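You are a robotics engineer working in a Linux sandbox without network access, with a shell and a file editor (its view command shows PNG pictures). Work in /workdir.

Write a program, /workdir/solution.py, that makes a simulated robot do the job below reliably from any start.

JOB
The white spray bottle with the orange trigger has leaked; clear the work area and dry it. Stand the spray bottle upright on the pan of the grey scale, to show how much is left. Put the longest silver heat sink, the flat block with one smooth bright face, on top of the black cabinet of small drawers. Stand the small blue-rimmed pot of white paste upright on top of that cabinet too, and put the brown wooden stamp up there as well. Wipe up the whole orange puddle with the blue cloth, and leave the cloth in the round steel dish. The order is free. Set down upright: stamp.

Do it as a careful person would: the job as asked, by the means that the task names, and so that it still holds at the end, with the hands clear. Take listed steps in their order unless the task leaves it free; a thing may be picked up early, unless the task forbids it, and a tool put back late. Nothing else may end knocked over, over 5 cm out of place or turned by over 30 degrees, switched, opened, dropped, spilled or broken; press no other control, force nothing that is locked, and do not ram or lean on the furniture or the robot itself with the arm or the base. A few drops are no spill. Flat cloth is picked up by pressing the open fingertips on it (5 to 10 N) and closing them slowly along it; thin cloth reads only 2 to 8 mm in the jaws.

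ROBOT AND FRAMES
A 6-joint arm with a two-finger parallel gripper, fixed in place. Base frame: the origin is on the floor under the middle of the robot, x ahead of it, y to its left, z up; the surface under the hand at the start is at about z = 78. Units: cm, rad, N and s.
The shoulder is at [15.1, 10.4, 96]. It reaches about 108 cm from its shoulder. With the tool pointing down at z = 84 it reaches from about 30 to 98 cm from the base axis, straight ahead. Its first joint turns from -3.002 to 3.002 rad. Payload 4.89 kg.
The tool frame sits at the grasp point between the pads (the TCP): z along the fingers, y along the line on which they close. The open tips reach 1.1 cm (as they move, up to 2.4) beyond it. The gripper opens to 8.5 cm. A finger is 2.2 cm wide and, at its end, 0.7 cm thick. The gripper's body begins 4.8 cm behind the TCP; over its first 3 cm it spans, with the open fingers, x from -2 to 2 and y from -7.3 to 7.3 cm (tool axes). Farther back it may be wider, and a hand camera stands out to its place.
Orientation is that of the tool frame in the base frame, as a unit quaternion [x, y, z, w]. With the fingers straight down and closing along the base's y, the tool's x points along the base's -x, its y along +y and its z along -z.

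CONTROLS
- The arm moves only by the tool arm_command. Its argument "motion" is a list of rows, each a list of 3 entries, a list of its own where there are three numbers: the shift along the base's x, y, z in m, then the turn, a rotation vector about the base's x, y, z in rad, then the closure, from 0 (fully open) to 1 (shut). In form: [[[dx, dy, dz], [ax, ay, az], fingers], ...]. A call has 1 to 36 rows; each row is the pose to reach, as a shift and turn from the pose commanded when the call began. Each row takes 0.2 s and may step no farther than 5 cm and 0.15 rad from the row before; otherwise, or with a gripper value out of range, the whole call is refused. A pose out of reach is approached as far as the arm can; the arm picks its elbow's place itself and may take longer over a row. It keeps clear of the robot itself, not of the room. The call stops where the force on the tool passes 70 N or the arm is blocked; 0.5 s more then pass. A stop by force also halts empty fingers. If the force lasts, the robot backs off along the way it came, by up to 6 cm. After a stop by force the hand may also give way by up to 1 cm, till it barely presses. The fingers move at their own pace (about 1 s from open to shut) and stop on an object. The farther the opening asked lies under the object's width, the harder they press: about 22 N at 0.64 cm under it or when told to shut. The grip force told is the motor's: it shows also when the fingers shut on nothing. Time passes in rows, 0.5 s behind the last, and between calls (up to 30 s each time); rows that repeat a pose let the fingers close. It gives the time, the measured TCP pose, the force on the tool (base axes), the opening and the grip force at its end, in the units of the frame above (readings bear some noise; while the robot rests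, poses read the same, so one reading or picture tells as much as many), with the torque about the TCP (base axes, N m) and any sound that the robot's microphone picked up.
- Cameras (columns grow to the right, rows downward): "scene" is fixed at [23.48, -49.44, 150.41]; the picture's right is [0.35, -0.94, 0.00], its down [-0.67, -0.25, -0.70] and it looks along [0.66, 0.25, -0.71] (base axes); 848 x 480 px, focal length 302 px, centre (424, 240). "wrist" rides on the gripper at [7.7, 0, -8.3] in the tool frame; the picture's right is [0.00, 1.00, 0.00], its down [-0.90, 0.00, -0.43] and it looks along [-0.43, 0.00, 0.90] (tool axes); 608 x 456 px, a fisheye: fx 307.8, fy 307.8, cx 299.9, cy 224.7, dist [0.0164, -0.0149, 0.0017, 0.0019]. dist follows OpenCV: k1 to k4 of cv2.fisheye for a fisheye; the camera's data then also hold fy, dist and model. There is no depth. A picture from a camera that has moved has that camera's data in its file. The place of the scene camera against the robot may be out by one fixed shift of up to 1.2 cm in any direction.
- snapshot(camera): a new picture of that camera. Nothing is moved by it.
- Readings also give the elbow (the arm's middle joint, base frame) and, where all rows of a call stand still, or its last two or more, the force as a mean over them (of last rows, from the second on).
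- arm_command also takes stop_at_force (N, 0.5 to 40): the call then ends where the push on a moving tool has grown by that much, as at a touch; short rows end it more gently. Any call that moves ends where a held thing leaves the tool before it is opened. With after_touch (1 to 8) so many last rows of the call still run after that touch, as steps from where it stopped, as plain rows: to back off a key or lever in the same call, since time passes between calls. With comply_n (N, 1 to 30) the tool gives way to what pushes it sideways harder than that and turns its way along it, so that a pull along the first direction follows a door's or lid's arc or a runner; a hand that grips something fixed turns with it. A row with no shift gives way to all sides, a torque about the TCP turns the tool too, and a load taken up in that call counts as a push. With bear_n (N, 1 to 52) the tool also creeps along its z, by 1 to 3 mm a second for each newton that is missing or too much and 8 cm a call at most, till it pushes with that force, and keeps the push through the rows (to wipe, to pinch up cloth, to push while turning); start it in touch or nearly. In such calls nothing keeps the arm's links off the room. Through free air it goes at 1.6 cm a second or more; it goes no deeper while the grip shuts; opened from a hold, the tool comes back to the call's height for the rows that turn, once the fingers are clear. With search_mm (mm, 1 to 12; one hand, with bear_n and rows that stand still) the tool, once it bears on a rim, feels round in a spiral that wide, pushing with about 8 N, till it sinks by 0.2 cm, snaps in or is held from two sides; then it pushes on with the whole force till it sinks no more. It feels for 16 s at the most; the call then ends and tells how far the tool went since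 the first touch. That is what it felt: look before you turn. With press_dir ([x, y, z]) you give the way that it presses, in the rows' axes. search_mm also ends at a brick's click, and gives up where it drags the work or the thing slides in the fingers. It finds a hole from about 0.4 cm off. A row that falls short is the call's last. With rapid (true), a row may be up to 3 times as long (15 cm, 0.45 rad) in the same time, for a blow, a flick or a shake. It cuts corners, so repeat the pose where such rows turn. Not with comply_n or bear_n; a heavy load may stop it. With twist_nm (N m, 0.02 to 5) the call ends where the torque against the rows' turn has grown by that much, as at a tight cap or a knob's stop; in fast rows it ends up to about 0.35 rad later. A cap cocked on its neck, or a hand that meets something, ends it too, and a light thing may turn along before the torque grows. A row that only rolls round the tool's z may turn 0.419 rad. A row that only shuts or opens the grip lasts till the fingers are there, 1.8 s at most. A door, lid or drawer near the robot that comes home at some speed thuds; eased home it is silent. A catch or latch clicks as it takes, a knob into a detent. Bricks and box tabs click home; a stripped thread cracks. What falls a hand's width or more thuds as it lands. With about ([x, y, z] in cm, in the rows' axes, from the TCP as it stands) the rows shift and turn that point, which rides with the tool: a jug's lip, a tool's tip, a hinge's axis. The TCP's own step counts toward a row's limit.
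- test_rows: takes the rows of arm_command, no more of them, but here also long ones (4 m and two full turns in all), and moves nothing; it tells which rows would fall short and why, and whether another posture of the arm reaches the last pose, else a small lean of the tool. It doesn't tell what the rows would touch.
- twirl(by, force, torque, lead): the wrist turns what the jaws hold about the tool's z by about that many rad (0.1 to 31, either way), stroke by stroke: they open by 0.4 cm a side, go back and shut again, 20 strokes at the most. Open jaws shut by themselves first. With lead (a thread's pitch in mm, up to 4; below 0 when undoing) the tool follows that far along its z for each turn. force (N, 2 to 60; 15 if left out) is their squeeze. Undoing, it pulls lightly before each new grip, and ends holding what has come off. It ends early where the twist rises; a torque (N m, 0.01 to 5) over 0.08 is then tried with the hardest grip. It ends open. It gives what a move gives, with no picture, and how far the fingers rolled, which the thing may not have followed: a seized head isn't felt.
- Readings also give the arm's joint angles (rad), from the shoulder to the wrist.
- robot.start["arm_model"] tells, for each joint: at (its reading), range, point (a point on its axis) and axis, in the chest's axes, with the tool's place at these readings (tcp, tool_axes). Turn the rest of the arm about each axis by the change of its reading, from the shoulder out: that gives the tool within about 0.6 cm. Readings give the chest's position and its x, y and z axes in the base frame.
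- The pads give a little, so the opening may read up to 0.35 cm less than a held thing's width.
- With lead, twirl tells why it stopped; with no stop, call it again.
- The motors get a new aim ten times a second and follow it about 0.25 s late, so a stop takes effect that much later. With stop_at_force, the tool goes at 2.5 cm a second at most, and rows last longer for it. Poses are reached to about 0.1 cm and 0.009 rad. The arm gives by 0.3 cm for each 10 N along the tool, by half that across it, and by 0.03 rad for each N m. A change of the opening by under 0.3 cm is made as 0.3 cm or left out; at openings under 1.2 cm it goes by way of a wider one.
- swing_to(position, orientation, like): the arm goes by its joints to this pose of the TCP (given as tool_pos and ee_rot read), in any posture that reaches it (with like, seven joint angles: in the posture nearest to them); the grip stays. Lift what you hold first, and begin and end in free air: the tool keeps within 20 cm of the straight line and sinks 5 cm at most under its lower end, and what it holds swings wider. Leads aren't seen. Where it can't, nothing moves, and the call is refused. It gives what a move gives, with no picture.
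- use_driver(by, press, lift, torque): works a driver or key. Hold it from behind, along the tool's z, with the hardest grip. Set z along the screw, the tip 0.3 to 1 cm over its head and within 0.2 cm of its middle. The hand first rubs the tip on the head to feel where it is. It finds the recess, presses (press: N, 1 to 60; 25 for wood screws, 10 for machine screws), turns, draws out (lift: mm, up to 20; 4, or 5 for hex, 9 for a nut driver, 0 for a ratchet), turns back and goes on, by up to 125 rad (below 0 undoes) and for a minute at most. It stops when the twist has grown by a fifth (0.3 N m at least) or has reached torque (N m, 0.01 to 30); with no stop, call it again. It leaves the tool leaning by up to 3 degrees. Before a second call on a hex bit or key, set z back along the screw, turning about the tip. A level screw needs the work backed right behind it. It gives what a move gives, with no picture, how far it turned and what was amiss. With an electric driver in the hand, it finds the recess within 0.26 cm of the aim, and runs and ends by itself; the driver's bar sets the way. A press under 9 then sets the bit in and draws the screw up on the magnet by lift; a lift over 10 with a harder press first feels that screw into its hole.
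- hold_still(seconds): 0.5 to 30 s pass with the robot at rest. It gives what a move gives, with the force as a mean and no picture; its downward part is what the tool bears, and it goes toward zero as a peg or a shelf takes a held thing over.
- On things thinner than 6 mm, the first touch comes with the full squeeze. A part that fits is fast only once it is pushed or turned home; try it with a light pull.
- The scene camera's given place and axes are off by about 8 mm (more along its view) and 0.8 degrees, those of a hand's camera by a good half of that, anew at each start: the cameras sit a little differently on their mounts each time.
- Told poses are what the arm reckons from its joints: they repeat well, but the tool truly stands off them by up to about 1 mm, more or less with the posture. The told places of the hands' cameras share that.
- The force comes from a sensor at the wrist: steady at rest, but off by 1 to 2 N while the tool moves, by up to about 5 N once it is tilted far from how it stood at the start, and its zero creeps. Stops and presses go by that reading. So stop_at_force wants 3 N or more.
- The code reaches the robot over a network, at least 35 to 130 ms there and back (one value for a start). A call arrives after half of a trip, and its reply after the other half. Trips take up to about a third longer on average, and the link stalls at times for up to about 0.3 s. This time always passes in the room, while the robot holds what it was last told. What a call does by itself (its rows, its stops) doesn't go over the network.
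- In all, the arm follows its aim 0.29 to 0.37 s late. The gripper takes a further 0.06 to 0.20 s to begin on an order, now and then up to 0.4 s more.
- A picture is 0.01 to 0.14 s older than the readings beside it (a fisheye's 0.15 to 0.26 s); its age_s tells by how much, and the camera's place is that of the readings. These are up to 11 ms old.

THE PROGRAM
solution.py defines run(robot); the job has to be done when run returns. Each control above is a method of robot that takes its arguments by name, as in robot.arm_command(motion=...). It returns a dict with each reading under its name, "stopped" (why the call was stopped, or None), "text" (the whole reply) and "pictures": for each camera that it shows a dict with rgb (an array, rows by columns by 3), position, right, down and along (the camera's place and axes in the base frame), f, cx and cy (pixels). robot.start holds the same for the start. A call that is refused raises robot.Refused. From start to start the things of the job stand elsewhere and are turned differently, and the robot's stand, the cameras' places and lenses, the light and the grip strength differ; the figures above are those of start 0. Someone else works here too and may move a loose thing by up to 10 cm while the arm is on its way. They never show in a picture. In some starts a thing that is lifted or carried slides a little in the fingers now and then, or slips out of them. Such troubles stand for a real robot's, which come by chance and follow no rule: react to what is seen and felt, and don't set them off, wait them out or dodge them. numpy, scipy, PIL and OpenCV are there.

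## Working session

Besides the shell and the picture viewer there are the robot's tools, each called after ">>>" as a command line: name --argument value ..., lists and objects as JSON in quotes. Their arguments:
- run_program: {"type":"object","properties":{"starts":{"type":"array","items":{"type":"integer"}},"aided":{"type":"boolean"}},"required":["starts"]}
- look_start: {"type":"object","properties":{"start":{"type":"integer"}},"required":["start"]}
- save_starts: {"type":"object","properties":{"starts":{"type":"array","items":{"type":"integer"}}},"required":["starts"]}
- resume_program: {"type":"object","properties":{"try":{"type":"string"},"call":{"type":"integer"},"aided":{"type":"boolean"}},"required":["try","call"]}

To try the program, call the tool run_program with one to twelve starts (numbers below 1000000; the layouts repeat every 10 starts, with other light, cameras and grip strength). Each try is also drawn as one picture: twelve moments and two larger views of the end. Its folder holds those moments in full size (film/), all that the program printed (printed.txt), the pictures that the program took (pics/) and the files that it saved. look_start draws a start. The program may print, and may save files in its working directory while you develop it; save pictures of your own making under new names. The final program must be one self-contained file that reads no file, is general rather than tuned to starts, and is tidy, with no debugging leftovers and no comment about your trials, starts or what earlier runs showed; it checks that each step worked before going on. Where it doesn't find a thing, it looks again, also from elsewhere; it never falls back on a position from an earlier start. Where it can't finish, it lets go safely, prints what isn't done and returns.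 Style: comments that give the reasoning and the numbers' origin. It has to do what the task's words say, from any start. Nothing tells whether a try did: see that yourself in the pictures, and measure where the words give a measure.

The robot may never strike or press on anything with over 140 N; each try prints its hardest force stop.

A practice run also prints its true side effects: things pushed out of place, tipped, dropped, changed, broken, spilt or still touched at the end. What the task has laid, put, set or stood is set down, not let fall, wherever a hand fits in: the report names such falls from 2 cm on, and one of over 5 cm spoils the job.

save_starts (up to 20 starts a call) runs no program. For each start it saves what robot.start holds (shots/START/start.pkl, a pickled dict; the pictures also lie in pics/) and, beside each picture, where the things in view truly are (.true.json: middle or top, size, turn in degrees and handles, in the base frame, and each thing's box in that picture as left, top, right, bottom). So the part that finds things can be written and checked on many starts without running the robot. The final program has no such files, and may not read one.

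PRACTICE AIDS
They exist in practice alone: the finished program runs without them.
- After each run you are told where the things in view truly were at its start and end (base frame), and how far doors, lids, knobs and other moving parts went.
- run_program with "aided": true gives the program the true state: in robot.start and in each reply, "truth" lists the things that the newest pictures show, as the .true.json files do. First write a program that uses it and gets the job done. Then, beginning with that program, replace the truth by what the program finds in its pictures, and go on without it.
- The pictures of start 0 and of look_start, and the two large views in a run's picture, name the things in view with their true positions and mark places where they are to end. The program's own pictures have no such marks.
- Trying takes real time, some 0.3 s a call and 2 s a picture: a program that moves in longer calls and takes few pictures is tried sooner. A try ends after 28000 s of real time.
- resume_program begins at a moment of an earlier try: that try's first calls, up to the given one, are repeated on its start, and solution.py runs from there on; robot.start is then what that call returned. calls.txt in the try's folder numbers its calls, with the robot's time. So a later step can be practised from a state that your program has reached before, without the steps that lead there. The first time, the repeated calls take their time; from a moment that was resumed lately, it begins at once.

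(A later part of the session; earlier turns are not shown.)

```bash
cd /workdir && cat src/vision.py src/calib.py
```

```text
# --------------------------------------------------------------------------------------
# Pictures
# --------------------------------------------------------------------------------------
def log_ratios(rgb):
    """log(R/G), log(B/G) and G. The ratios hardly change with light and shade."""
    red, green, blue = cv2.split(cv2.GaussianBlur(rgb.astype(np.float32), (0, 0), 0.8) + 2)
    return np.log(red / green), np.log(blue / green), green


class Camera:
    """What sets this run's wrist camera apart: its colour cast, its gain and its mounting error."""

    def __init__(self, picture):
        # The teal bench fills much of any view from above, so it serves as the grey card.
        red, blue, green = log_ratios(picture["rgb"])
        teal = (red < -0.12) & (red > -0.36) & (blue > -0.09) & (blue < 0.17) & (green > 40)
        self.cast = np.median(red[teal]) - BENCH_RED, np.median(blue[teal]) - BENCH_BLUE
        self.level = np.median(green[teal])
        self.shift = np.zeros(3)
        self.turn = np.eye(3)

    def colours(self, rgb):
        """Masks of the colours that the job's things have."""
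        red, blue, green = log_ratios(rgb)
        red, blue, level = red - self.cast[0], blue - self.cast[1], green / self.level
        warm = red - blue
        bench = (red < BENCH_RED / 2) & (blue < 0.16)       # halfway from grey to teal
        plain = (abs(red) < -BENCH_RED / 2) & (abs(blue) < 0.16)
        glaring = rgb[..., 0] > 240                         # there the red can't rise any further
        masks = {
            "bench": bench,                                 # also the green floor beyond its edge
            "teal": bench & (blue > -0.1) & (level > 0.5),  # the bench alone
            "other": ~bench,
            "blue": ~bench & (blue > 0.07) & (blue > -red) | (blue > 0.16) & (blue - red > 0.25),
            "cloth": (blue > 0.3) & (blue - red > 0.5),
            "orange": (warm > 0.33) & (level > 0.25) & ((red > 0.1) | glaring & (red > -0.08)),
            "light": plain & (level > 1.25),
            "pale": ~bench & (blue < 0.3) & (warm < 0.33) & (level > 0.95),
            "grey": plain & (level > 0.95),
            "display": (blue < -0.06) & (red < -0.01) & (level > 1.3),
            "black": ~bench & (abs(blue) < 0.2) & (level < 0.85),
            "dull": ~bench & (abs(blue) < 0.2) & (level < 1.25),
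            "steel": ~bench & (blue < 0.16),
        }
        return {name: mask.view(np.uint8) for name, mask in masks.items()}


class View:
    """One wrist picture: where it was taken from, its colours and the part the hand leaves free."""

    def __init__(self, camera, picture, reading):
        self.camera = camera
        self.rgb = picture["rgb"]
        self.told_place = np.array(picture["position"], float)
        self.told_axes = np.array([picture["right"], picture["down"], picture["along"]], float).T
        self.focal = np.array([picture["f"], picture["fy"]])
        self.centre = np.array([picture["cx"], picture["cy"]])
        self.dist = np.array(picture["dist"])
        self.colour = camera.colours(self.rgb)
        self.free = self._free_of_hand(reading)

    @property
    def place(self):
        return self.told_place + self.told_axes @ self.camera.shift

    @property
    def axes(self):
        return self.told_axes @ self.camera.turn

    def _stretch(self, angle):
        k1, k2, k3, k4 = self.dist
        square = angle * angle
        return 1 + square * (k1 + square * (k2 + square * (k3 + square * k4)))

    def project(self, points):
        local = (points - self.place) @ self.axes
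        radius = np.hypot(local[..., 0], local[..., 1]) + 1e-9
        angle = np.minimum(np.arctan2(radius, local[..., 2]), 1.4)
        return local[..., :2] * (angle * self._stretch(angle) / radius)[..., None] * self.focal + self.centre

    def on_level(self, pixels, z):
        """Where the rays through these pixels meet the level plane at height z."""
        flat = (np.asarray(pixels, float) - self.centre) / self.focal
        radius = np.hypot(flat[..., 0], flat[..., 1]) + 1e-9
        angle = radius / self._stretch(radius / self._stretch(radius))
        rays = np.concatenate([flat * (np.sin(angle) / radius)[..., None], np.cos(angle)[..., None]], -1)
        rays = rays @ self.axes.T
        return self.place + rays * (z - self.place[2]) / rays[..., 2:]

    def sample(self, points, *images):
        """The images' values at a grid of points; 0 outside the picture."""
        pixels = self.project(points).astype(np.float32)
        return [cv2.remap(image, pixels, None, cv2.INTER_LINEAR) for image in images]

    def hide(self, points, margin=8):
        """Takes the outline of these points, and `margin` pixels around it, out of the free part."""
        outline = cv2.convexHull(self.project(points).round().astype(np.int32))
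        cv2.fillConvexPoly(self.free, outline, 0)
        cv2.polylines(self.free, [outline], True, 0, 2 * margin)

    def _free_of_hand(self, reading):
        self.free = np.zeros(self.rgb.shape[:2], np.uint8)
        cv2.circle(self.free, tuple(self.centre.astype(int).tolist()), 318, 1, -1)   # the lens's circle
        half, tip = reading["finger_gap"] / 2, tip_reach(reading["finger_gap"])
        pieces = [box((-2, 2), (y, y + 2), (-6.5, -5.3)) for y in (-4, -2, 0, 2)]
        for s in (-1, 1):
            knuckle = box((-1.3, 1.3), (s * (half + 0.3), s * (0.6 * half + 3.9)), (tip - 5.2, tip - 4.0))
            root = box((-1.6, 1.6), (s * 1.5, s * 6.8), (-7.5, -6.2))
            middle = (knuckle + root) / 2
            pieces += [box((-1.1, 1.1), (s * half, s * (half + 0.9)), (tip - 4.2, tip)),
                       joined(knuckle, middle), joined(middle, root)]
        tool = Rotation.from_quat(reading["ee_rot"]).as_matrix()
        for piece in pieces:
            self.hide(reading["tool_pos"] + piece @ tool.T)
        return self.free


class Grid:
    """A level raster; rows run along the base's x, columns along its y."""

    def __init__(self, outline, cell):
        """The raster spans the points of `outline`; `inside` marks the cells within their hull."""
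        outline = np.asarray(outline, float)[:, :2]
        self.low, self.cell = outline.min(0), cell
        x, y = np.meshgrid(*(np.arange(a, b, cell) for a, b in zip(self.low, outline.max(0))), indexing="ij")
        self.xy = np.dstack([x, y])
        self.inside = self.covered(outline)

    def covered(self, points, margin=0.0):
        """The cells under the points' hull, or within `margin` of it."""
        mask = np.zeros(self.xy.shape[:2], np.uint8)
        hull = cv2.convexHull(((points[:, 1::-1] - self.low[::-1]) / self.cell).round().astype(np.int32))
        cv2.fillConvexPoly(mask, hull, 1)
        if margin:
            cv2.polylines(mask, [hull], True, 1, max(1, round(2 * margin / self.cell)))
        return mask > 0

    def read(self, mask, places):
        """The mask's values at these places (x, y); False off the raster."""
        return ndimage.map_coordinates(mask, ((np.atleast_2d(places) - self.low) / self.cell).T, order=0)

    def at(self, z):
        return np.dstack([self.xy, np.full(self.xy.shape[:2], z)])

    def share(self, views, colour, z):
        """For each cell at height z: the share of views that show the colour, and how many see it."""
        points, hits, seen = self.at(z), 0.0, 0.0
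        for view in views:
            hit, free = view.sample(points, view.colour[colour], view.free)
            hits, seen = hits + hit * free, seen + free
        return (self.inside * hits / np.maximum(seen, 1)).astype(np.float32), seen


# --------------------------------------------------------------------------------------
# The things, as convex parts in cm: origin in the middle of the foot, z up
# --------------------------------------------------------------------------------------
def box(xs, ys, zs):
    return np.array([(x, y, z) for x in xs for y in ys for z in zs], float)


def ring(radius, z, width=None):
    angle = np.linspace(0, 2 * np.pi, 20, endpoint=False)
    return np.column_stack([radius * np.cos(angle), (width or radius) * np.sin(angle), np.full(20, z)])


def slab(length, width, zs, corner=0.0):
    """A block, with enough points along its edges to follow the fisheye's bending."""
    xs = np.linspace(corner - length / 2, length / 2 - corner, 7)
    ys = np.linspace(corner - width / 2, width / 2 - corner, 7)
    return np.vstack([box(xs, (-width / 2, width / 2), zs), box((-length / 2, length / 2), ys, zs)])


def joined(*point_sets):
    return np.vstack(point_sets)


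@dataclass(eq=False)
class Shape:
    name: str
    parts: list             # (colour or None, points), listed along the axis
    weights: dict           # how much each colour counts in a match
    mark: tuple             # (colour, point, radius): a patch that a search can start from
    least: float            # the lowest match that counts as found
    period: float = 360     # the turn after which it looks the same; 0 if it is round
    halo: float = 0.9       # the width of the border in which its colours must have ended
    axis: tuple = (0, 0, 1)


# The nozzle points along -x.
BOTTLE = Shape("spray bottle", [
    (None, joined(ring(4.05, 0, 2.6), ring(4.05, 8, 2.6))),
    ("light", joined(ring(4.05, 8, 2.6), ring(4.0, 10, 2.6), ring(1.4, 15.2))),
    ("orange", joined(ring(1.65, 15.2), ring(1.65, 18.6))),
    ("orange", box((-4.6, -3.7), (-0.6, 0.6), (15.2, 19.4))),
    ("orange", box((-6.0, -4.5), (-0.75, 0.75), (20.3, 22.0))),
    ("light", np.array([(x, y, z) for y in (-1.2, 1.2) for x, z in
                        ((-4.4, 22.4), (2.3, 22.4), (3.9, 19.6), (3.9, 17.8), (-4.5, 19.6))]))],
    {"light": 0.55, "orange": 0.45}, ("light", (-1.0, 0, 22.0), 1.2), 0.6, halo=0.7)
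# The sink's fins mirror whatever is near, so only its face has a colour.
SINK = Shape("heat sink", [(None, slab(11.1, 5.8, (0, 2.8))), ("light", slab(11.1, 5.8, (2.8,)))],
             {"light": 1.0}, ("light", (0, 0, 2.8), 2.9), 0.75, 180, halo=1.8)
POT = Shape("paste pot", [
    ("blue", joined(ring(3.15, 0), ring(3.15, 0.6))),
    (None, joined(ring(3.1, 0.6), ring(3.1, 2.7))),
    ("blue", joined(ring(3.2, 2.7), ring(3.2, 3.4))),
    ("light", ring(2.9, 3.4))],
    {"light": 0.5, "blue": 0.5}, ("light", (0, 0, 3.3), 2.8), 0.45, 0, halo=0.6)
STAMP = Shape("stamp", [
    ("orange", slab(2.6, 5.4, (0.3, 1.7))),
    ("orange", joined(ring(0.5, 1.7), ring(0.55, 3.8))),
    ("orange", joined(ring(0.55, 3.6), ring(1.25, 5.5), ring(1.15, 6.6)))],
    {"orange": 1.0}, ("orange", (0, 0, 1.5), 1.3), 0.62, 180, halo=1.5)
DISH = Shape("steel dish", [(None, joined(ring(4.8, 0), ring(6.6, 5))), ("other", ring(6.6, 5))],
             {"other": 1.0}, ("other", (0, 0, 5), 6.6), 0.68, 0, halo=1.5)
RIM = Shape(DISH.name, [(None, joined(ring(4.8, 0), ring(6.6, 5))), ("steel", ring(6.6, 5)), (None, ring(5.8, 5))],
            {"steel": 1.0}, DISH.mark, 0.12, 0, halo=1.5)     # what shows of the dish with the cloth in it
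# The display and the tare button lie at the -x end, the pan takes up the rest.
SCALE = Shape("scale", [("grey", slab(21.5, 16.8, (1.8,), 1.2)),
                        ("display", box((-9.7, -7.3), (-3, 3), (1.8,)))],
              {"grey": 0.75, "display": 0.25}, ("grey", (0, 0, 1.8), 8.4), 0.6, halo=1.5)
# The drawers face -x. They are grey, the frame between them and the top are black.
CABINET = Shape("cabinet", [("other", slab(14.8, 38.8, (0, 10, 20, 30))), ("black", slab(14.8, 38.8, (30,)))],
                {"other": 0.3, "black": 0.7}, ("black", (0, 0, 30), 7.4), 0.6, 180, halo=2.0)


def fallen(shape, roll, tilt, middle, colour, radius, least):
    """The shape rolled about its axis, then tilted toward +x until it lies.

    Its origin is then under the point `middle` cm up its axis, which also serves as its mark.
    """
    rot = turn_y(tilt) @ turn_z(roll)
    parts = [(part_colour, (points - (0, 0, middle)) @ rot.T) for part_colour, points in shape.parts]
    height = -min(points[:, 2].min() for _, points in parts)
    return Shape(shape.name, [(part_colour, points + (0, 0, height)) for part_colour, points in parts],
                 shape.weights, (colour, (0, 0, height), radius), least, halo=shape.halo, axis=(1, 0, 0))


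# How things can lie after a fall. Seen from the side, the sink's fins are dark and its face is a mirror.
BOTTLE_LEFT, BOTTLE_RIGHT = (fallen(BOTTLE, roll, 90, 11, "light", 3.0, 0.55) for roll in (-90, 90))
STAMP_FLAT, STAMP_ON_EDGE = (fallen(STAMP, roll, tilt, 3, "orange", 1.3, 0.62) for roll, tilt in ((0, 90), (90, 106)))
POT_ON_SIDE = fallen(Shape(POT.name, [
    ("cloth", joined(ring(3.15, 0), ring(3.15, 0.6))),
    ("pale", joined(ring(3.1, 0.6), ring(3.1, 2.6))),
    ("cloth", joined(ring(3.2, 2.6), ring(3.2, 3.4))),
    ("pale", ring(2.7, 3.3))], {"pale": 0.5, "cloth": 0.5}, POT.mark, 0, halo=1.2), 0, 90, 1.7, "other", 2.2, 0.5)
POT_UPSIDE_DOWN = Shape(POT.name, [(None, joined(ring(3.2, 0), ring(3.2, 2.8))), ("cloth", ring(3.15, 3.4))],
                        {"cloth": 1.0}, ("cloth", (0, 0, 3.4), 3.1), 0.7, 0, halo=2.0)
SINK_ON_SIDE = Shape(SINK.name, [("black", box((-5.55, 0, 5.55), (-1.4,), (0, 5.8))),
                                 ("light", slab(11.1, 2.8, (5.8,))),
                                 (None, box((-5.55, 0, 5.55), (1.4,), (0, 5.8)))],
                     {"light": 0.75, "black": 0.25}, ("light", (0, 0, 5.8), 1.6), 0.65, halo=1.5, axis=(0, 1, 0))
SINK_ON_END = Shape(SINK.name, [("black", box((-1.4,), (-2.9, 2.9), (0, 5.5, 11.1))),
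                                (None, slab(2.8, 5.8, (0, 11.1))), ("other", slab(2.8, 5.8, (11.1,))),
                                (None, box((1.4,), (-2.9, 2.9), (0, 5.5, 11.1)))],
                    {"other": 0.75, "black": 0.25}, ("other", (0, 0, 11.1), 1.6), 0.6, halo=1.5, axis=(1, 0, 0))
SINK_UPSIDE_DOWN = Shape(SINK.name, [(None, slab(11.1, 5.8, (0, 2.8))), ("dull", slab(11.1, 5.8, (2.8,)))],
                         {"dull": 1.0}, ("dull", (0, 0, 2.8), 2.9), 0.7, 180, halo=1.8)
FALLEN = (BOTTLE_LEFT, BOTTLE_RIGHT, STAMP_FLAT, STAMP_ON_EDGE, POT_ON_SIDE, POT_UPSIDE_DOWN,
          SINK_ON_SIDE, SINK_ON_END, SINK_UPSIDE_DOWN)


class Thing(NamedTuple):
    """A shape at a place, turned by yaw, and how well that matched the pictures (0 to 1)."""
    shape: Shape
    p: np.ndarray
    yaw: float = 0.0
    score: float = 0.0

    def world(self, points):
        return self.p + np.asarray(points, float) @ turn_z(self.yaw).T

    @property
    def points(self):
        return self.world(np.vstack([points for _, points in self.shape.parts]))

    @property
    def merit(self):
        """How far the match lies above the lowest that counts (0) toward a perfect one (1)."""
        # Up on the cabinet the white wall gets into a thing's border, and nothing there looks alike.
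        least = self.shape.least * (0.7 if self.p[2] > BENCH_Z + 10 else 1)
        return (self.score - least) / (1 - least)

    @property
    def top(self):
        return self.points[:, 2].max()


def match(thing, view):
    """The overlap of the thing's drawn colours with the picture's, and how much of it shows."""
    shape = thing.shape
    pixels = view.project(thing.points)
    halo = max(2, round(shape.halo * view.focal[0] / np.linalg.norm(thing.p - view.place)))
    low = np.maximum(pixels.min(0) - halo - 1, 0).astype(int)
    high = np.minimum(pixels.max(0) + halo + 2, view.free.shape[::-1]).astype(int)
    if (high - low < 3).any():
        return 0.0, 0.0
    window = np.s_[low[1]:high[1], low[0]:high[0]]
    free = view.free[window]
    labels, near = np.zeros_like(free), np.zeros_like(free)
    colours = list(shape.weights)
    ends = np.cumsum([len(points) for _, points in shape.parts])
    parts = list(zip(shape.parts, np.split(((pixels - low) * 16).round().astype(np.int32), ends[:-1])))
    if (view.place - thing.p) @ turn_z(thing.yaw) @ shape.axis < 0:
        parts.reverse()     # the nearer parts are drawn over the farther ones
    for (colour, _), corners in parts:
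        outline = cv2.convexHull(corners)
        cv2.fillConvexPoly(labels, outline, colours.index(colour) + 1 if colour else 255, shift=4)
        cv2.polylines(near, [outline], True, 1, 2 * halo, shift=4)
    border = near & free & (labels == 0)
    score = 1.0
    for index, colour in enumerate(colours):
        drawn, shown = free & (labels == index + 1), view.colour[colour][window]
        union = cv2.countNonZero(drawn) + cv2.countNonZero(border & shown)
        # A product, so that each colour has to be there; a colour out of sight counts half.
        overlap = (cv2.countNonZero(drawn & shown) + 1) / (union + 2)
        score *= (0.03 + 0.97 * overlap) ** shape.weights[colour]
    spots = pixels.round().astype(int)
    inside = ((spots >= 0) & (spots < view.free.shape[::-1])).all(1)
    return score, view.free[spots[inside, 1], spots[inside, 0]].sum() / len(spots)


def best_views(thing, views, count):
    """The views that show the thing whole and large."""
    shows = [match(thing, view)[1] for view in views]
    rank = [-s ** 3 / np.linalg.norm(thing.p - view.place) for s, view in zip(shows, views)]
    return [views[k] for k in np.argsort(rank)[:count] if shows[k] > 0.45]


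def scored(thing, views):
    return thing._replace(score=float(np.mean([match(thing, view)[0] for view in views] or [0])))


def best_of(things):
    return max(things, key=lambda thing: thing.score)


def refine(thing, views, step=1.0, finest=0.05):
    """Slides and turns the thing on its support, in ever finer steps, to its best match."""
    size = np.linalg.norm(thing.points[:, :2] - thing.p[:2], axis=1).max()
    moves = [(1, 0, 0), (-1, 0, 0), (0, 1, 0), (0, -1, 0)]
    if thing.shape.period:
        moves += [(0, 0, 1), (0, 0, -1)]
    thing = scored(thing, views)
    while step >= finest:
        before = thing.score
        for along, across, turn in moves:
            trial = scored(thing._replace(p=thing.world((along * step, across * step, 0)),
                                          yaw=thing.yaw + math.degrees(turn * step / size)), views)
            if trial.score > thing.score:
                thing = trial
        if thing.score < before + 1e-4:
            step /= 2
    return thing


def settled(thing, views):
    """The best match close to the thing's expected place."""
    return refine(thing, best_views(thing, views, 4), 0.6)


def search(shape, views, grid, support):
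    """The best match for the shape, standing at the height `support` anywhere on the grid."""
    colour, mark, radius = shape.mark
    share, seen = grid.share(views, colour, support + mark[2])
    share *= seen >= min(2, len(views))
    sigma = 0.6 * radius / grid.cell
    blob = cv2.GaussianBlur(share ** 2, (0, 0), sigma) - 0.7 * cv2.GaussianBlur(share ** 2, (0, 0), 2.5 * sigma)
    peaks = np.argwhere((blob == ndimage.maximum_filter(blob, int(3 * sigma) | 1)) & (blob > 0.03))
    starts = []
    for row, column in sorted(peaks, key=lambda peak: -blob[tuple(peak)])[:12]:
        place = np.append(grid.xy[row, column], support)
        turns = [Thing(shape, place - turn_z(yaw) @ (mark[0], mark[1], 0), yaw)
                 for yaw in np.arange(0, shape.period or 1, 20) - shape.period / 2]
        seeing = best_views(turns[0], views, 4)
        turned = best_of(scored(thing, seeing) for thing in turns)
        starts.append(refine(turned, seeing, max(1.0, radius / 3), max(0.5, radius / 6)))
    starts.sort(key=lambda thing: -thing.score)
    found = [refine(thing, best_views(thing, views, 4)) for thing in starts[:4]]
    found = [thing for thing in found if grid.read(grid.inside, thing.p[:2])[0]]
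    best = best_of(found + [Thing(shape, np.zeros(3))])
    if found and shape.period == 360:       # the other way round it matches almost as well
        best = best_of([best, refine(best._replace(yaw=best.yaw + 180), best_views(best, views, 4))])
    return best


def largest_patch(mask):
    labels, count = ndimage.label(mask)
    return labels == 1 + np.argmax(np.bincount(labels.ravel(), minlength=count + 2)[1:])


def bench_texture(view, grid):
    """The bare bench's mottle as seen from above, freed of light and shade; 0 elsewhere."""
    bare = cv2.morphologyEx(view.colour["bench"], cv2.MORPH_CLOSE, np.ones((5, 5), np.uint8))
    bare = cv2.erode(bare & view.free, np.ones((7, 7), np.uint8))
    image, bare = view.sample(grid.at(BENCH_Z), np.log(view.rgb.sum(2, dtype=np.float32) + 6), bare)
    bare = bare.astype(np.float32)

    def blurred(sigma):
        return cv2.GaussianBlur(image * bare, (0, 0), sigma) / (cv2.GaussianBlur(bare, (0, 0), sigma) + 1e-6)

    mottle = blurred(0.9) - blurred(3.5)
    bare[ndimage.maximum_filter(abs(mottle) * bare, 5) > 0.12] = 0      # edges, not mottle
    return np.clip(mottle, -0.04, 0.04) * bare, bare


def calibrate(camera, views, grid):
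    """Finds the camera's mounting error: the one that makes all views agree on the bench's mottle.

    Returns the number of patches that agree.
    """
    half, reach = round(4.5 / grid.cell), round(2.6 / grid.cell)       # 9 cm patches, sought within 2.6 cm
    textures = [bench_texture(view, grid) for view in views]
    pairs = []
    for (a, (mottle_a, bare_a)), (b, (mottle_b, bare_b)) in itertools.combinations(zip(views, textures), 2):
        both = cv2.blur(bare_a * bare_b, (2 * half + 1,) * 2)
        places = []
        for row, column in itertools.product(*(range(half + reach, n - half - reach, half) for n in both.shape)):
            if both[row, column] < 0.65:
                continue
            patch = mottle_a[row - half:row + half + 1, column - half:column + half + 1]
            around = mottle_b[row - half - reach:row + half + reach + 1,
                              column - half - reach:column + half + reach + 1]
            fit = cv2.matchTemplate(around, patch, cv2.TM_CCORR_NORMED)
            i, j = np.unravel_index(fit.argmax(), fit.shape)
            if fit[i, j] > 0.35 and 0 < min(i, j) and max(i, j) < 2 * reach:
                peak = [(line[0] - line[2]) / (2 * (line[0] + line[2] - 2 * line[1]))      # parabola's top
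                        for line in (fit[i - 1:i + 2, j], fit[i, j - 1:j + 2])]
                here = grid.xy[row, column]
                places.append([[*here, BENCH_Z], [*(here + (np.add((i, j), peak) - reach) * grid.cell), BENCH_Z]])
        if places:
            places = np.array(places)
            pairs.append((a, a.project(places[:, 0]), b, b.project(places[:, 1])))

    def misfit(error):
        camera.shift, camera.turn = error[:3], Rotation.from_rotvec(np.radians(error[3:])).as_matrix()
        apart = [(a.on_level(in_a, BENCH_Z) - b.on_level(in_b, BENCH_Z))[:, :2].ravel() for a, in_a, b, in_b in pairs]
        return np.concatenate(apart + [0.1 * error])        # the error is known to be small

    error = np.zeros(6)
    for scale in (0.5, 0.1):
        error = least_squares(misfit, error, loss="cauchy", f_scale=scale).x
    return int((np.hypot(*misfit(error)[:-6].reshape(-1, 2).T) < 0.25).sum())
```

```bash
cd /workdir && cat src/scene.py
```

```text
# --------------------------------------------------------------------------------------
# What is where
# --------------------------------------------------------------------------------------
# Two rows across the arm's reach; then a look ahead, at what stands by the wall, and a look back.
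SURVEY = [pose(42, -32, HIGH), pose(42, 0, HIGH), pose(42, 30, HIGH),
          pose(62, 28, HIGH, 0, -5), pose(62, 0, HIGH, 0, -5), pose(62, -28, HIGH, 0, -5),
          pose(62, -12, HIGH + 3, 0, 22), pose(62, 12, HIGH + 3, 0, 22), pose(60, 0, HIGH, -150)]
# Other places and headings, for what the first pictures didn't show.
SECOND_SURVEY = [pose(55, -22, HIGH, -90), pose(52, 8, HIGH, -90, 10), pose(52, 30, HIGH, 60),
                 pose(55, 0, HIGH, 70), pose(48, -15, HIGH, 0, 12), pose(66, 15, HIGH, 0, 12)]
REACH = box((15, 115), (-65, 80), (0,))


class Scene:
    """Takes the pictures and keeps what they have shown."""

    def __init__(self, arm):
        self.arm = arm
        self.camera = Camera(arm.robot.start["pictures"]["wrist"])
        self.views = []         # all that were taken with an empty hand
        self.things = {}
        self.bench = REACH      # the corners of the bench's top
        self.clutter = None     # the obstacles as they stood before anything was touched
        self.puddle = np.zeros((0, 2))      # the places (x, y) that are wet
        self.spill = None                   # the puddle's middle, as it was first seen

    def look(self, at=None, z=HIGH):
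        if at is not None:
            self.arm.travel(at, z)
        self.arm.settle()
        picture = self.arm.robot.snapshot(camera="wrist")["pictures"]["wrist"]
        view = View(self.camera, picture, self.arm.reading)
        if self.arm.holding:        # the cloth hides what is behind it
            view.free &= 1 - cv2.dilate(view.colour["cloth"], np.ones((11, 11), np.uint8))
        else:
            self.views.append(view)
        return view

    def vantage(self, place, side=0.0):
        """A pose high over the bench from which the camera faces this place, seen from `side` cm to its left."""
        best = np.array([place[0] - 9, place[1] + side, HIGH])
        for share in np.linspace(0, 1, 21):
            p = best + share * (HUB - best)
            # The camera sits 8 cm before and above the TCP and looks 25 degrees ahead of the fingers.
            ahead = math.degrees(math.atan2(place[0] - p[0] + 8, HIGH + 8 - place[2]))
            at = Pose(p, 0.0, float(np.clip(ahead - 25, -15, 12)))
            if self.arm.kinematics.reaches(at):
                break
        return at

    def look_at(self, place, spread=10.0):
        """Two views of a place, from either side."""
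        sides = sorted((-spread, spread), key=lambda side: abs(place[1] + side - self.arm.pose.p[1]))
        return [self.look(self.vantage(place, side)) for side in sides]

    def survey(self):
        """Calibrates the camera, finds the bench and notes whatever the first pictures show."""
        for poses in (SURVEY, SECOND_SURVEY):
            for at in poses:
                self.look(at)
            grid = Grid(REACH, 1.0)
            teal = ndimage.binary_opening(grid.share(self.views, "teal", BENCH_Z)[0] > 0.7, iterations=2)
            if teal.any():
                # Things on the bench cut it into pieces; gaps of up to 16 cm are bridged.
                teal &= largest_patch(ndimage.binary_dilation(teal, iterations=8))
                self.bench = cv2.boxPoints(cv2.minAreaRect(grid.xy[teal].astype(np.float32)))
                if calibrate(self.camera, self.views, Grid(self.bench, 0.2)) >= 100:
                    break
        else:
            raise Failed("the pictures don't agree on the bench")
        for shape in (CABINET, SCALE, DISH, BOTTLE, SINK, POT, STAMP):
            self.seek(shape, self.views)
        self.puddle = self.wet_places(self.views)
        self.find(CABINET)      # from afar its black top is hard to tell from its shadow
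        self.clutter = Obstacles(self)

    def wet_places(self, views):
        """The places (x, y) round the spill where these views agree that the bench is orange."""
        grid = Grid(self.bench, 0.25)
        share, seen = grid.share(views, "orange", BENCH_Z)
        wet = ndimage.binary_opening((share > 0.6) & (seen >= 1))
        for thing in self.things.values():      # the stamp and the trigger have that colour, too
            wet &= ~grid.covered(thing.points, 1.5)
        if self.spill is None:
            patch = largest_patch(wet)
            if patch.sum() * grid.cell ** 2 < 5:        # a few drops are no spill
                return np.zeros((0, 2))
            self.spill = np.append(grid.xy[patch].mean(0), BENCH_Z)
        return grid.xy[wet & (np.linalg.norm(grid.xy - self.spill[:2], axis=2) < 10)]

    def seek(self, shape, views):
        """Searches these views for the thing, on the bench and on its goal; notes it if it is there."""
        grid = Grid(self.bench, 0.5)
        supports = [(grid, BENCH_Z)]
        for other in self.things.values():
            if other.shape.name != shape.name:
                grid.inside &= ~grid.covered(other.points)
                if shape in GOALS and GOALS[shape].base is other.shape:
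                    supports.append((Grid(other.points, 0.5), other.top))
        if shape is STAMP and len(self.puddle):
            grid.inside &= ~grid.covered(self.puddle, 3.0)
        found = [search(shape, views, *support) for support in supports]
        if self.clutter:
            # Once the hand has been at work, the thing may have fallen over. The fan's foot and the
            # small parts can look like it, so where they stand only a very good match counts.
            found += [search(form, views, *support) for form in FALLEN if form.name == shape.name
                      for support in supports]
            found = [thing for thing in found if thing.merit > 0.5 or not self.clutter.is_unknown(thing)]
        last = self.things.get(shape.name)
        if last:
            found.append(settled(last, views))
        found = [thing for thing in found if thing.merit >= 0]
        if not found:
            return None
        # Of two good matches, the one nearer to the last place is the likelier.
        return self.note(max(found, key=lambda thing: thing.merit - level_distance(thing.p, (last or thing).p) / 100))

    def confirm(self, thing, views, least=0.0):
        """The thing as these views show it close to its expected place, or None if its merit is under `least`."""
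        thing = settled(thing, views)
        P('  confirm', thing.shape.name, round(thing.score, 2), '' if thing.merit >= least else 'REJECTED')
        return self.note(thing) if thing.merit >= least else None

    def note(self, thing):
        period = thing.shape.period or 360
        self.things[thing.shape.name] = thing._replace(yaw=(thing.yaw + period / 2) % period - period / 2)
        return self.things[thing.shape.name]

    def find(self, shape):
        """Where the thing is now: looks where it was last seen, then over the whole bench."""
        last, views, thing = self.things.get(shape.name), [], None
        if last:
            views = self.look_at(last.p + (0, 0, last.shape.mark[1][2]))
            thing = self.seek(shape, views)
        for poses in (SURVEY[:8], SECOND_SURVEY):
            if not thing:
                views += [self.look(at) for at in poses]
                thing = self.seek(shape, views)
        if not thing:
            self.things.pop(shape.name, None)
            raise Failed(f"the {shape.name} can't be found")
        if thing.shape is not shape:    # it takes views from well aside to tell which way round it lies
            thing = self.seek(shape, views[-2:] + self.look_at(thing.p, 20)) or thing
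        return thing


class Obstacles:
    """How far any point is from what the hand must not touch while it goes for the target.

    A cell over the bench counts as taken unless some picture shows the bench, the cloth or the
    puddle right through it. That covers the fan and the small parts, which have no model. Higher
    than 25 cm the pictures overlap too little; what reaches so high is taken to be as tall as the fan.
    """
    CELL = 0.75

    def __init__(self, scene, target=None):
        self.kinematics, self.cabinet = scene.arm.kinematics, scene.things[CABINET.name]
        self.views = scene.views[:len(SURVEY)] + scene.views[len(SURVEY):][-6:]
        self.grid = grid = Grid(scene.bench, self.CELL)
        self.levels = np.arange(BENCH_Z + 1.2, BENCH_Z + 50, self.CELL)
        taken = self._unseen()
        # Over the things that have a model, the model knows better.
        outlines = [thing.points for thing in scene.things.values()
                    if thing.shape is not CABINET and not (target and thing.shape.name == target.shape.name)]
        outlines.append(self.cabinet.world(box((-8.8, 7.4), (-19.4, 19.4), (30,))))     # with its handles
        for points in outlines + ([target.points] if target else []):
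            taken[:, grid.covered(points, 1.2)] = False
        # Nothing floats, but what is over 12 cm tall may overhang its foot by 7 cm.
        standing = ndimage.binary_opening(np.logical_and.accumulate(taken), np.ones((1, 2, 2)))
        tall = standing[self.levels > BENCH_Z + 12][0]
        taken = standing | taken & (ndimage.distance_transform_edt(~tall, self.CELL) < 7)
        self.unknown = standing[0]
        for points in outlines:
            taken[self.levels < points[:, 2].max()] |= grid.covered(points)
        self.bare = grid.inside & ~taken.any(0)
        self.distance = ndimage.distance_transform_edt(~taken, self.CELL) - self.CELL / 2

    def _unseen(self):
        """The cells, level by level, that no picture sees through."""
        seen = self.levels[self.levels < BENCH_Z + 25]
        cells = np.vstack([self.grid.at(z) for z in seen])
        taken = np.ones(cells.shape[:2], bool)
        for view in self.views:
            empty = (view.colour["bench"] | view.colour["cloth"] | view.colour["orange"]) & view.free
            empty = cv2.morphologyEx(empty, cv2.MORPH_OPEN, np.ones((5, 5), np.uint8))
            taken &= view.sample(cells, empty)[0] == 0
        taken = taken.reshape(len(seen), *self.grid.inside.shape)
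        taken = taken[np.minimum(np.arange(len(self.levels)), len(seen) - 1)]
        taken[self.levels > BENCH_Z + 41] = False
        taken &= ndimage.binary_erosion(self.grid.inside, iterations=4)
        # Shiny flanks mirror the bench, so low things are filled in down from their tops.
        low = self.levels < BENCH_Z + 7
        taken[low] = np.logical_or.accumulate(taken[low][::-1])[::-1]
        return taken

    def is_unknown(self, thing):
        """Whether the thing's place is taken by something that has no model."""
        under = self.grid.covered(thing.points)
        return (under & self.unknown).sum() > 0.25 * under.sum()

    def clearance(self, balls):
        """For each ball (x, y, z, radius), the room between it and the nearest obstacle."""
        index = np.column_stack([balls[:, 2] - self.levels[0], balls[:, :2] - self.grid.low]) / self.CELL
        inner = np.clip(index, 0, np.array(self.distance.shape) - 1)
        beyond = np.linalg.norm(index - inner, axis=1) * self.CELL
        things = np.hypot(ndimage.map_coordinates(self.distance, inner.T, order=1), beyond)
        # The wall is right behind the cabinet. From 26 cm above it, hooks stand out as far as its middle.
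        x, _, z = ((balls[:, :3] - self.cabinet.p) @ turn_z(self.cabinet.yaw)).T
        hooks = np.hypot(np.maximum(-x, 0), np.maximum(30 + 26 - z, 0))
        bench = np.where(balls[:, 3] > 1, z, np.inf)        # only the fingertips belong close to it
        return np.min([things, 9 - x, hooks, bench], axis=0) - balls[:, 3]

    def crowding(self, path, load=None):
        """A cost of these poses: 0 with 2.5 cm of room all round, near 4 at a touch, infinite out of reach.

        `load` holds balls that ride with the tool, in its axes.
        """
        balls = [self.kinematics.links(at) for at in path]
        if any(links is None for links in balls):
            return math.inf
        balls += [hand_balls(at, FULL_GAP) for at in path]
        if load is not None:
            balls += [np.column_stack([at.p + load[:, :3] @ at.rot.T, load[:, 3]]) for at in path]
        room = self.clearance(np.vstack(balls))
        return 3 * max(0, 1 - room.min()) + 0.3 * max(0, 2.5 - room.min()) + 0.1 * np.maximum(1 - room, 0).sum()

    def places_to_pass(self, start, end):
        """Places between two points, the best first: a short way with little standing under it."""
        crowded = ndimage.distance_transform_edt(self.bare, self.CELL) < 5

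        def cost(place):
            return sum(np.linalg.norm(b - a) * (1 + 4 * self.grid.read(crowded, np.linspace(a, b, 20)).mean())
                       for a, b in ((start[:2], place), (place, end[:2])))

        return sorted(self.grid.xy[::5, ::5].reshape(-1, 2), key=cost)[:8]

    def open_place(self, near, radius, shun):
        """The place closest to `near` with `radius` of bare bench around it, free of the colours to shun."""
        bare = self.bare.copy()
        for colour in shun:
            bare &= self.grid.share(self.views, colour, BENCH_Z)[0] < 0.4
        lack = np.maximum(radius - ndimage.distance_transform_edt(np.pad(bare, 1), self.CELL)[1:-1, 1:-1], 0)
        cost = 20 * lack + np.linalg.norm(self.grid.xy - near[:2], axis=2)
        return np.append(self.grid.xy.reshape(-1, 2)[cost.argmin()], BENCH_Z)
```

```bash
cd /workdir && cat src/job.py
```

```text
# --------------------------------------------------------------------------------------
# Moving the solid things
# --------------------------------------------------------------------------------------
class Goal(NamedTuple):
    base: Shape             # what the thing is put on
    spots: tuple            # places on that, in its own axes, in the order of preference


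# The pan's middle is 1.8 cm behind the scale's. Spots 13 cm apart leave room for the open fingers.
GOALS = {
    BOTTLE: Goal(SCALE, ((1.8, 0),)),
    POT: Goal(CABINET, ((-0.5, -13), (-0.5, 0), (-0.5, 13))),
    STAMP: Goal(CABINET, ((-0.5, 13), (-0.5, 0), (-0.5, -13))),
    SINK: Goal(CABINET, ((0, 0), (0, -13), (0, 13))),
}


class Grip(NamedTuple):
    """How a shape is taken."""
    hold: tuple             # the point between the pads, in the shape's axes
    width: float            # of the shape between the jaws
    every: float            # the jaws fit at every so many degrees round it
    leans: tuple            # of the hand, in the order of preference
    turn: float = 0         # about the jaws' line, to bring a fallen shape up


# The bottle hangs from its head, behind the trigger. What goes on the cabinet is held with a lean:
# an upright hand would hardly reach there, and the wrist would meet the hooks on the wall.
# A fallen thing is brought up by swinging the hand from its lean over to the other side. Near the
# bench that can end at -66 degrees, or with the camera underneath at 50 (60 for the tall bottle).
LEANS = (22, 28, 35)
GRIPS = {
    BOTTLE: Grip((-0.6, 0, 21.2), 2.4, 180, (0, 12, -12)),
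    POT: Grip((0, 0, 1.7), 6.3, 15, LEANS),
    STAMP: Grip((0, 0, 5.5), 2.4, 15, LEANS),
    SINK: Grip((0, 0, 1.4), 5.8, 180, LEANS),
    BOTTLE_LEFT: Grip((-3.5, 0, 2.6), 8.0, 360, (-30,), 91),
    BOTTLE_RIGHT: Grip((-3.5, 0, 2.6), 8.0, 360, (-30,), 91),
    STAMP_FLAT: Grip((2.5, 0, 1.3), 2.4, 360, (28, -40), 90),
    STAMP_ON_EDGE: Grip((2.5, 0, 1.4), 2.4, 360, (40, -52), 106),
    POT_ON_SIDE: Grip((0.4, 0, 3.2), 6.3, 360, (28, -45), 90),
    POT_UPSIDE_DOWN: Grip((0, 0, 1.7), 6.3, 45, (28, -45), 90),
    SINK_ON_SIDE: Grip((0, 0, 3.8), 2.8, 180, (28, -40), 90),
    SINK_ON_END: Grip((0.2, 0, 7.5), 5.8, 360, (28, -45), 90),
    SINK_UPSIDE_DOWN: Grip((0, 0, 1.4), 5.8, 180, (28, -40), 90),
}
STANDOFF = 9.0      # the hand lines up this far back along its fingers
TRIES = 12


def setback(height, lean, width):
    """How far back from a hold at this height the TCP stays, for the pads' corners to clear the support by 0.4 cm."""
    cos, sin = math.cos(math.radians(lean)), abs(math.sin(math.radians(lean)))
    return max(0.0, tip_reach(width) + (0.4 + 1.1 * sin - height) / cos)


class Mover:
    """Takes a solid thing to its goal, looking before every touch and after every release."""

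    def __init__(self, scene, shape):
        self.scene, self.arm = scene, scene.arm
        self.shape, self.goal = shape, GOALS[shape]
        self.task = f"the {shape.name} onto the {self.goal.base.name}"

    def arrived(self, thing):
        """Whether the thing stands on its goal, with its middle well inside the edges."""
        base = self.scene.things[self.goal.base.name]
        x, y, z = (thing.p - base.p) @ turn_z(base.yaw)
        if thing.shape is not self.shape or z < 1:
            return False
        if base.shape is SCALE:         # the pan is 14 cm square, the bottle's foot up to 8 cm wide
            return math.hypot(x - self.goal.spots[0][0], y) < 3.0
        return abs(x) < 4.0 and abs(y) < 16.0

    def run(self):
        """Returns whether the thing had to be moved."""
        if self.goal.base.name not in self.scene.things:
            self.scene.find(self.goal.base)
        thing = self.scene.find(self.shape)
        for attempt in range(TRIES + 1):
            if self.arrived(thing):
                return attempt > 0
            if attempt == TRIES:
                raise Failed(f"{TRIES} attempts didn't get it there")
            obstacles = Obstacles(self.scene, thing)
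            try:
                thing = (self.deliver if thing.shape is self.shape else self.bring_up)(thing, obstacles)
            except Lost:
                self.arm.set_gap(FULL_GAP)
                below = np.append(self.arm.pose.p[:2], thing.p[2])
                self.scene.things[self.shape.name], thing = thing._replace(p=below), None
            thing = thing or self.scene.find(self.shape)

    def grasps(self, thing, obstacles, lean, back, first):
        """(cost, pose) for each heading at which the jaws fit, counted from `first`."""
        grip = GRIPS[thing.shape]
        for yaw in np.arange(first % grip.every - 360, 360, grip.every):
            grasp = Pose(thing.world(grip.hold), yaw, lean).backed(back)
            ready = grasp.backed(STANDOFF)
            if self.arm.kinematics.reaches(grasp):
                above = [ready.toward(self.arm.raised(ready), share) for share in (0.25, 0.5, 1)]
                yield obstacles.crowding([grasp, grasp.backed(3), ready] + above) + abs(yaw) / 200, grasp

    def deliver(self, thing, obstacles):
        """Carries the upright thing to its goal; returns it as seen there, or None if it has to be found anew."""
        arm, scene, grip = self.arm, self.scene, GRIPS[thing.shape]
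        options = [(cost + abs(lean - grip.leans[0]) / 10, grasp) for lean in grip.leans for cost, grasp in
                   self.grasps(thing, obstacles, lean, setback(grip.hold[2], lean, grip.width), thing.yaw)]
        grasp = self.pick(thing, cheapest(options))
        if not grasp:
            return None
        down, placed = self.target(grasp)
        over = down.shifted(z=7)
        carry = max(over.p[2], grasp.p[2] + 10)     # 10 cm under its foot clear the dish and the small parts
        arm.travel(over, carry, obstacles.places_to_pass(arm.pose.p, over.p))
        if self.goal.base is SCALE:                 # the scale is loose, too
            view = scene.look()
            view.hide(placed.points + (0, 0, 7))
            scene.confirm(scene.things[SCALE.name], [view]) or scene.seek(SCALE, [view])
            down, placed = self.target(grasp)
            arm.move(down.shifted(z=7))
        scene.things[self.shape.name] = placed
        self.set_down(down)
        return scene.confirm(placed, [scene.look()])

    def target(self, grasp):
        """The hand's pose, and the thing, once it stands on the first free spot of its goal."""
        base, thing = self.scene.things[self.goal.base.name], self.scene.things[self.shape.name]
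        others = [other.p for other in self.scene.things.values() if other is not thing and other.p[2] > base.top - 1]
        spot = max((base.world((x, y, base.top - base.p[2])) for x, y in self.goal.spots),
                   key=lambda spot: min([10.0] + [level_distance(spot, other) for other in others]))
        turn = (base.yaw if base.shape is CABINET else 0.0) - grasp.yaw
        down = Pose(spot + turn_z(turn) @ (grasp.p - thing.p), grasp.yaw + turn, grasp.lean)
        return down, Thing(self.shape, spot, thing.yaw + turn)

    def bring_up(self, thing, obstacles):
        """Turns a fallen thing up by a quarter turn and sets it on the open bench.

        Where it lies too close to something for that, it is first just moved there.
        """
        grip = GRIPS[thing.shape]
        place = obstacles.open_place((thing.p + HUB) / 2, 9, shun=("orange", "cloth"))
        options = []
        for lean, turn in [(lean, grip.turn) for lean in grip.leans] + [(0, 0), (25, 0), (-25, 0)]:
            after = lean - math.copysign(turn, lean)
            # The shape's +x goes up. So the hand heads that way if it swings forward, else the other way.
            height = -((thing.points - thing.world(grip.hold)) @ turn_z(thing.yaw) @ turn_y(turn))[:, 2].min()
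            back = max(setback(grip.hold[2], lean, grip.width), setback(height, after, grip.width))
            firsts = [thing.yaw + 180 * (lean > 0)] if turn else [thing.yaw, thing.yaw + 180]
            grasps = [option for first in firsts for option in self.grasps(thing, obstacles, lean, back, first)]
            for cost, grasp in sorted(grasps, key=lambda option: option[0])[:2]:
                load = np.column_stack([(thing.points[::5] - grasp.p) @ grasp.rot, np.zeros(len(thing.points[::5]))])
                carry = max(grasp.p[2], BENCH_Z + height) + 12
                for yaw in range(-180, 181, 30):
                    down = Pose(place + (0, 0, height), yaw, after).backed(back)
                    start, end = grasp.backed(5).at_height(carry), down.at_height(carry)
                    away = down.backed(STANDOFF)
                    total = (cost + obstacles.crowding([start.toward(end, k / 6) for k in range(7)], load)
                             + obstacles.crowding([down, away, away.shifted(z=12)]))
                    options.append((total + abs(yaw - grasp.yaw) / 200 + (0 if turn else 4), (grasp, down, carry)))
        grasp, down, carry = cheapest(options)
        if self.pick(thing, grasp):
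            self.arm.travel(down.shifted(z=7), carry)
            self.scene.things[self.shape.name] = Thing(self.shape, place)
            self.set_down(down)

    def pick(self, thing, grasp):
        """Lifts the thing off its support; returns the grasp, or None if it has to be found anew."""
        arm, scene = self.arm, self.scene
        # Someone may move it while the hand is on its way, so look from above and again from close by.
        for near in (False, True):
            ready = grasp.backed(STANDOFF)
            view = scene.look(ready, ready.p[2]) if near else scene.look(arm.raised(ready))
            seen = scene.confirm(thing, [view], -0.3)       # it has been told apart; this is about its place
            turn = wrap(2 * (seen.yaw - thing.yaw)) / 2 if seen else 0
            if not seen or level_distance(seen.p, thing.p) > 1.5 or abs(turn) > 15:
                return None
            thing, grasp = seen, Pose(seen.p + turn_z(turn) @ (grasp.p - thing.p), grasp.yaw + turn, grasp.lean)
        if arm.move(grasp.backed(5), grasp, step=0.5, stop_at_force=10) and arm.pose.p[2] > grasp.p[2] + 0.4:
            arm.move(grasp.backed(STANDOFF), step=2)
            return None
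        arm.grip()
        if abs(arm.gap - GRIPS[thing.shape].width) > 0.7:
            arm.set_gap(FULL_GAP)
            arm.move(grasp.backed(STANDOFF), step=2)
            return None
        # Close to the cabinet the drawers' handles overhang the thing: draw it out from under them.
        clear, cabinet = grasp.shifted(z=0.5), scene.things[CABINET.name]
        x, y, z = ((thing.points - cabinet.p) @ turn_z(cabinet.yaw)).T
        if z.min() < 1 and abs(y).min() < 20:
            clear = clear._replace(p=clear.p - max(0.0, x.max() + 11) * turn_z(cabinet.yaw)[:, 0])
        arm.move(grasp.shifted(z=0.5), clear, clear.backed(5), step=1)
        return grasp

    def set_down(self, down):
        """Lowers the held thing till its support takes it (it may have slid in the fingers) and lets go."""
        arm = self.arm
        if not (arm.move(down.shifted(z=2.5), step=1, stop_at_force=4)
                or arm.move(down.shifted(z=-1.5), step=0.12, stop_at_force=5)):
            raise Failed("nothing is there to bear it")
        arm.set_gap(FULL_GAP)
        arm.move(arm.pose.backed(STANDOFF), step=2)


def cheapest(options):
    """The choice with the least cost among (cost, choice) pairs."""
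    cost, choice = min(options, key=lambda option: option[0], default=(math.inf, None))
    if cost == math.inf:
        raise Failed("it is out of reach")
    return choice
```

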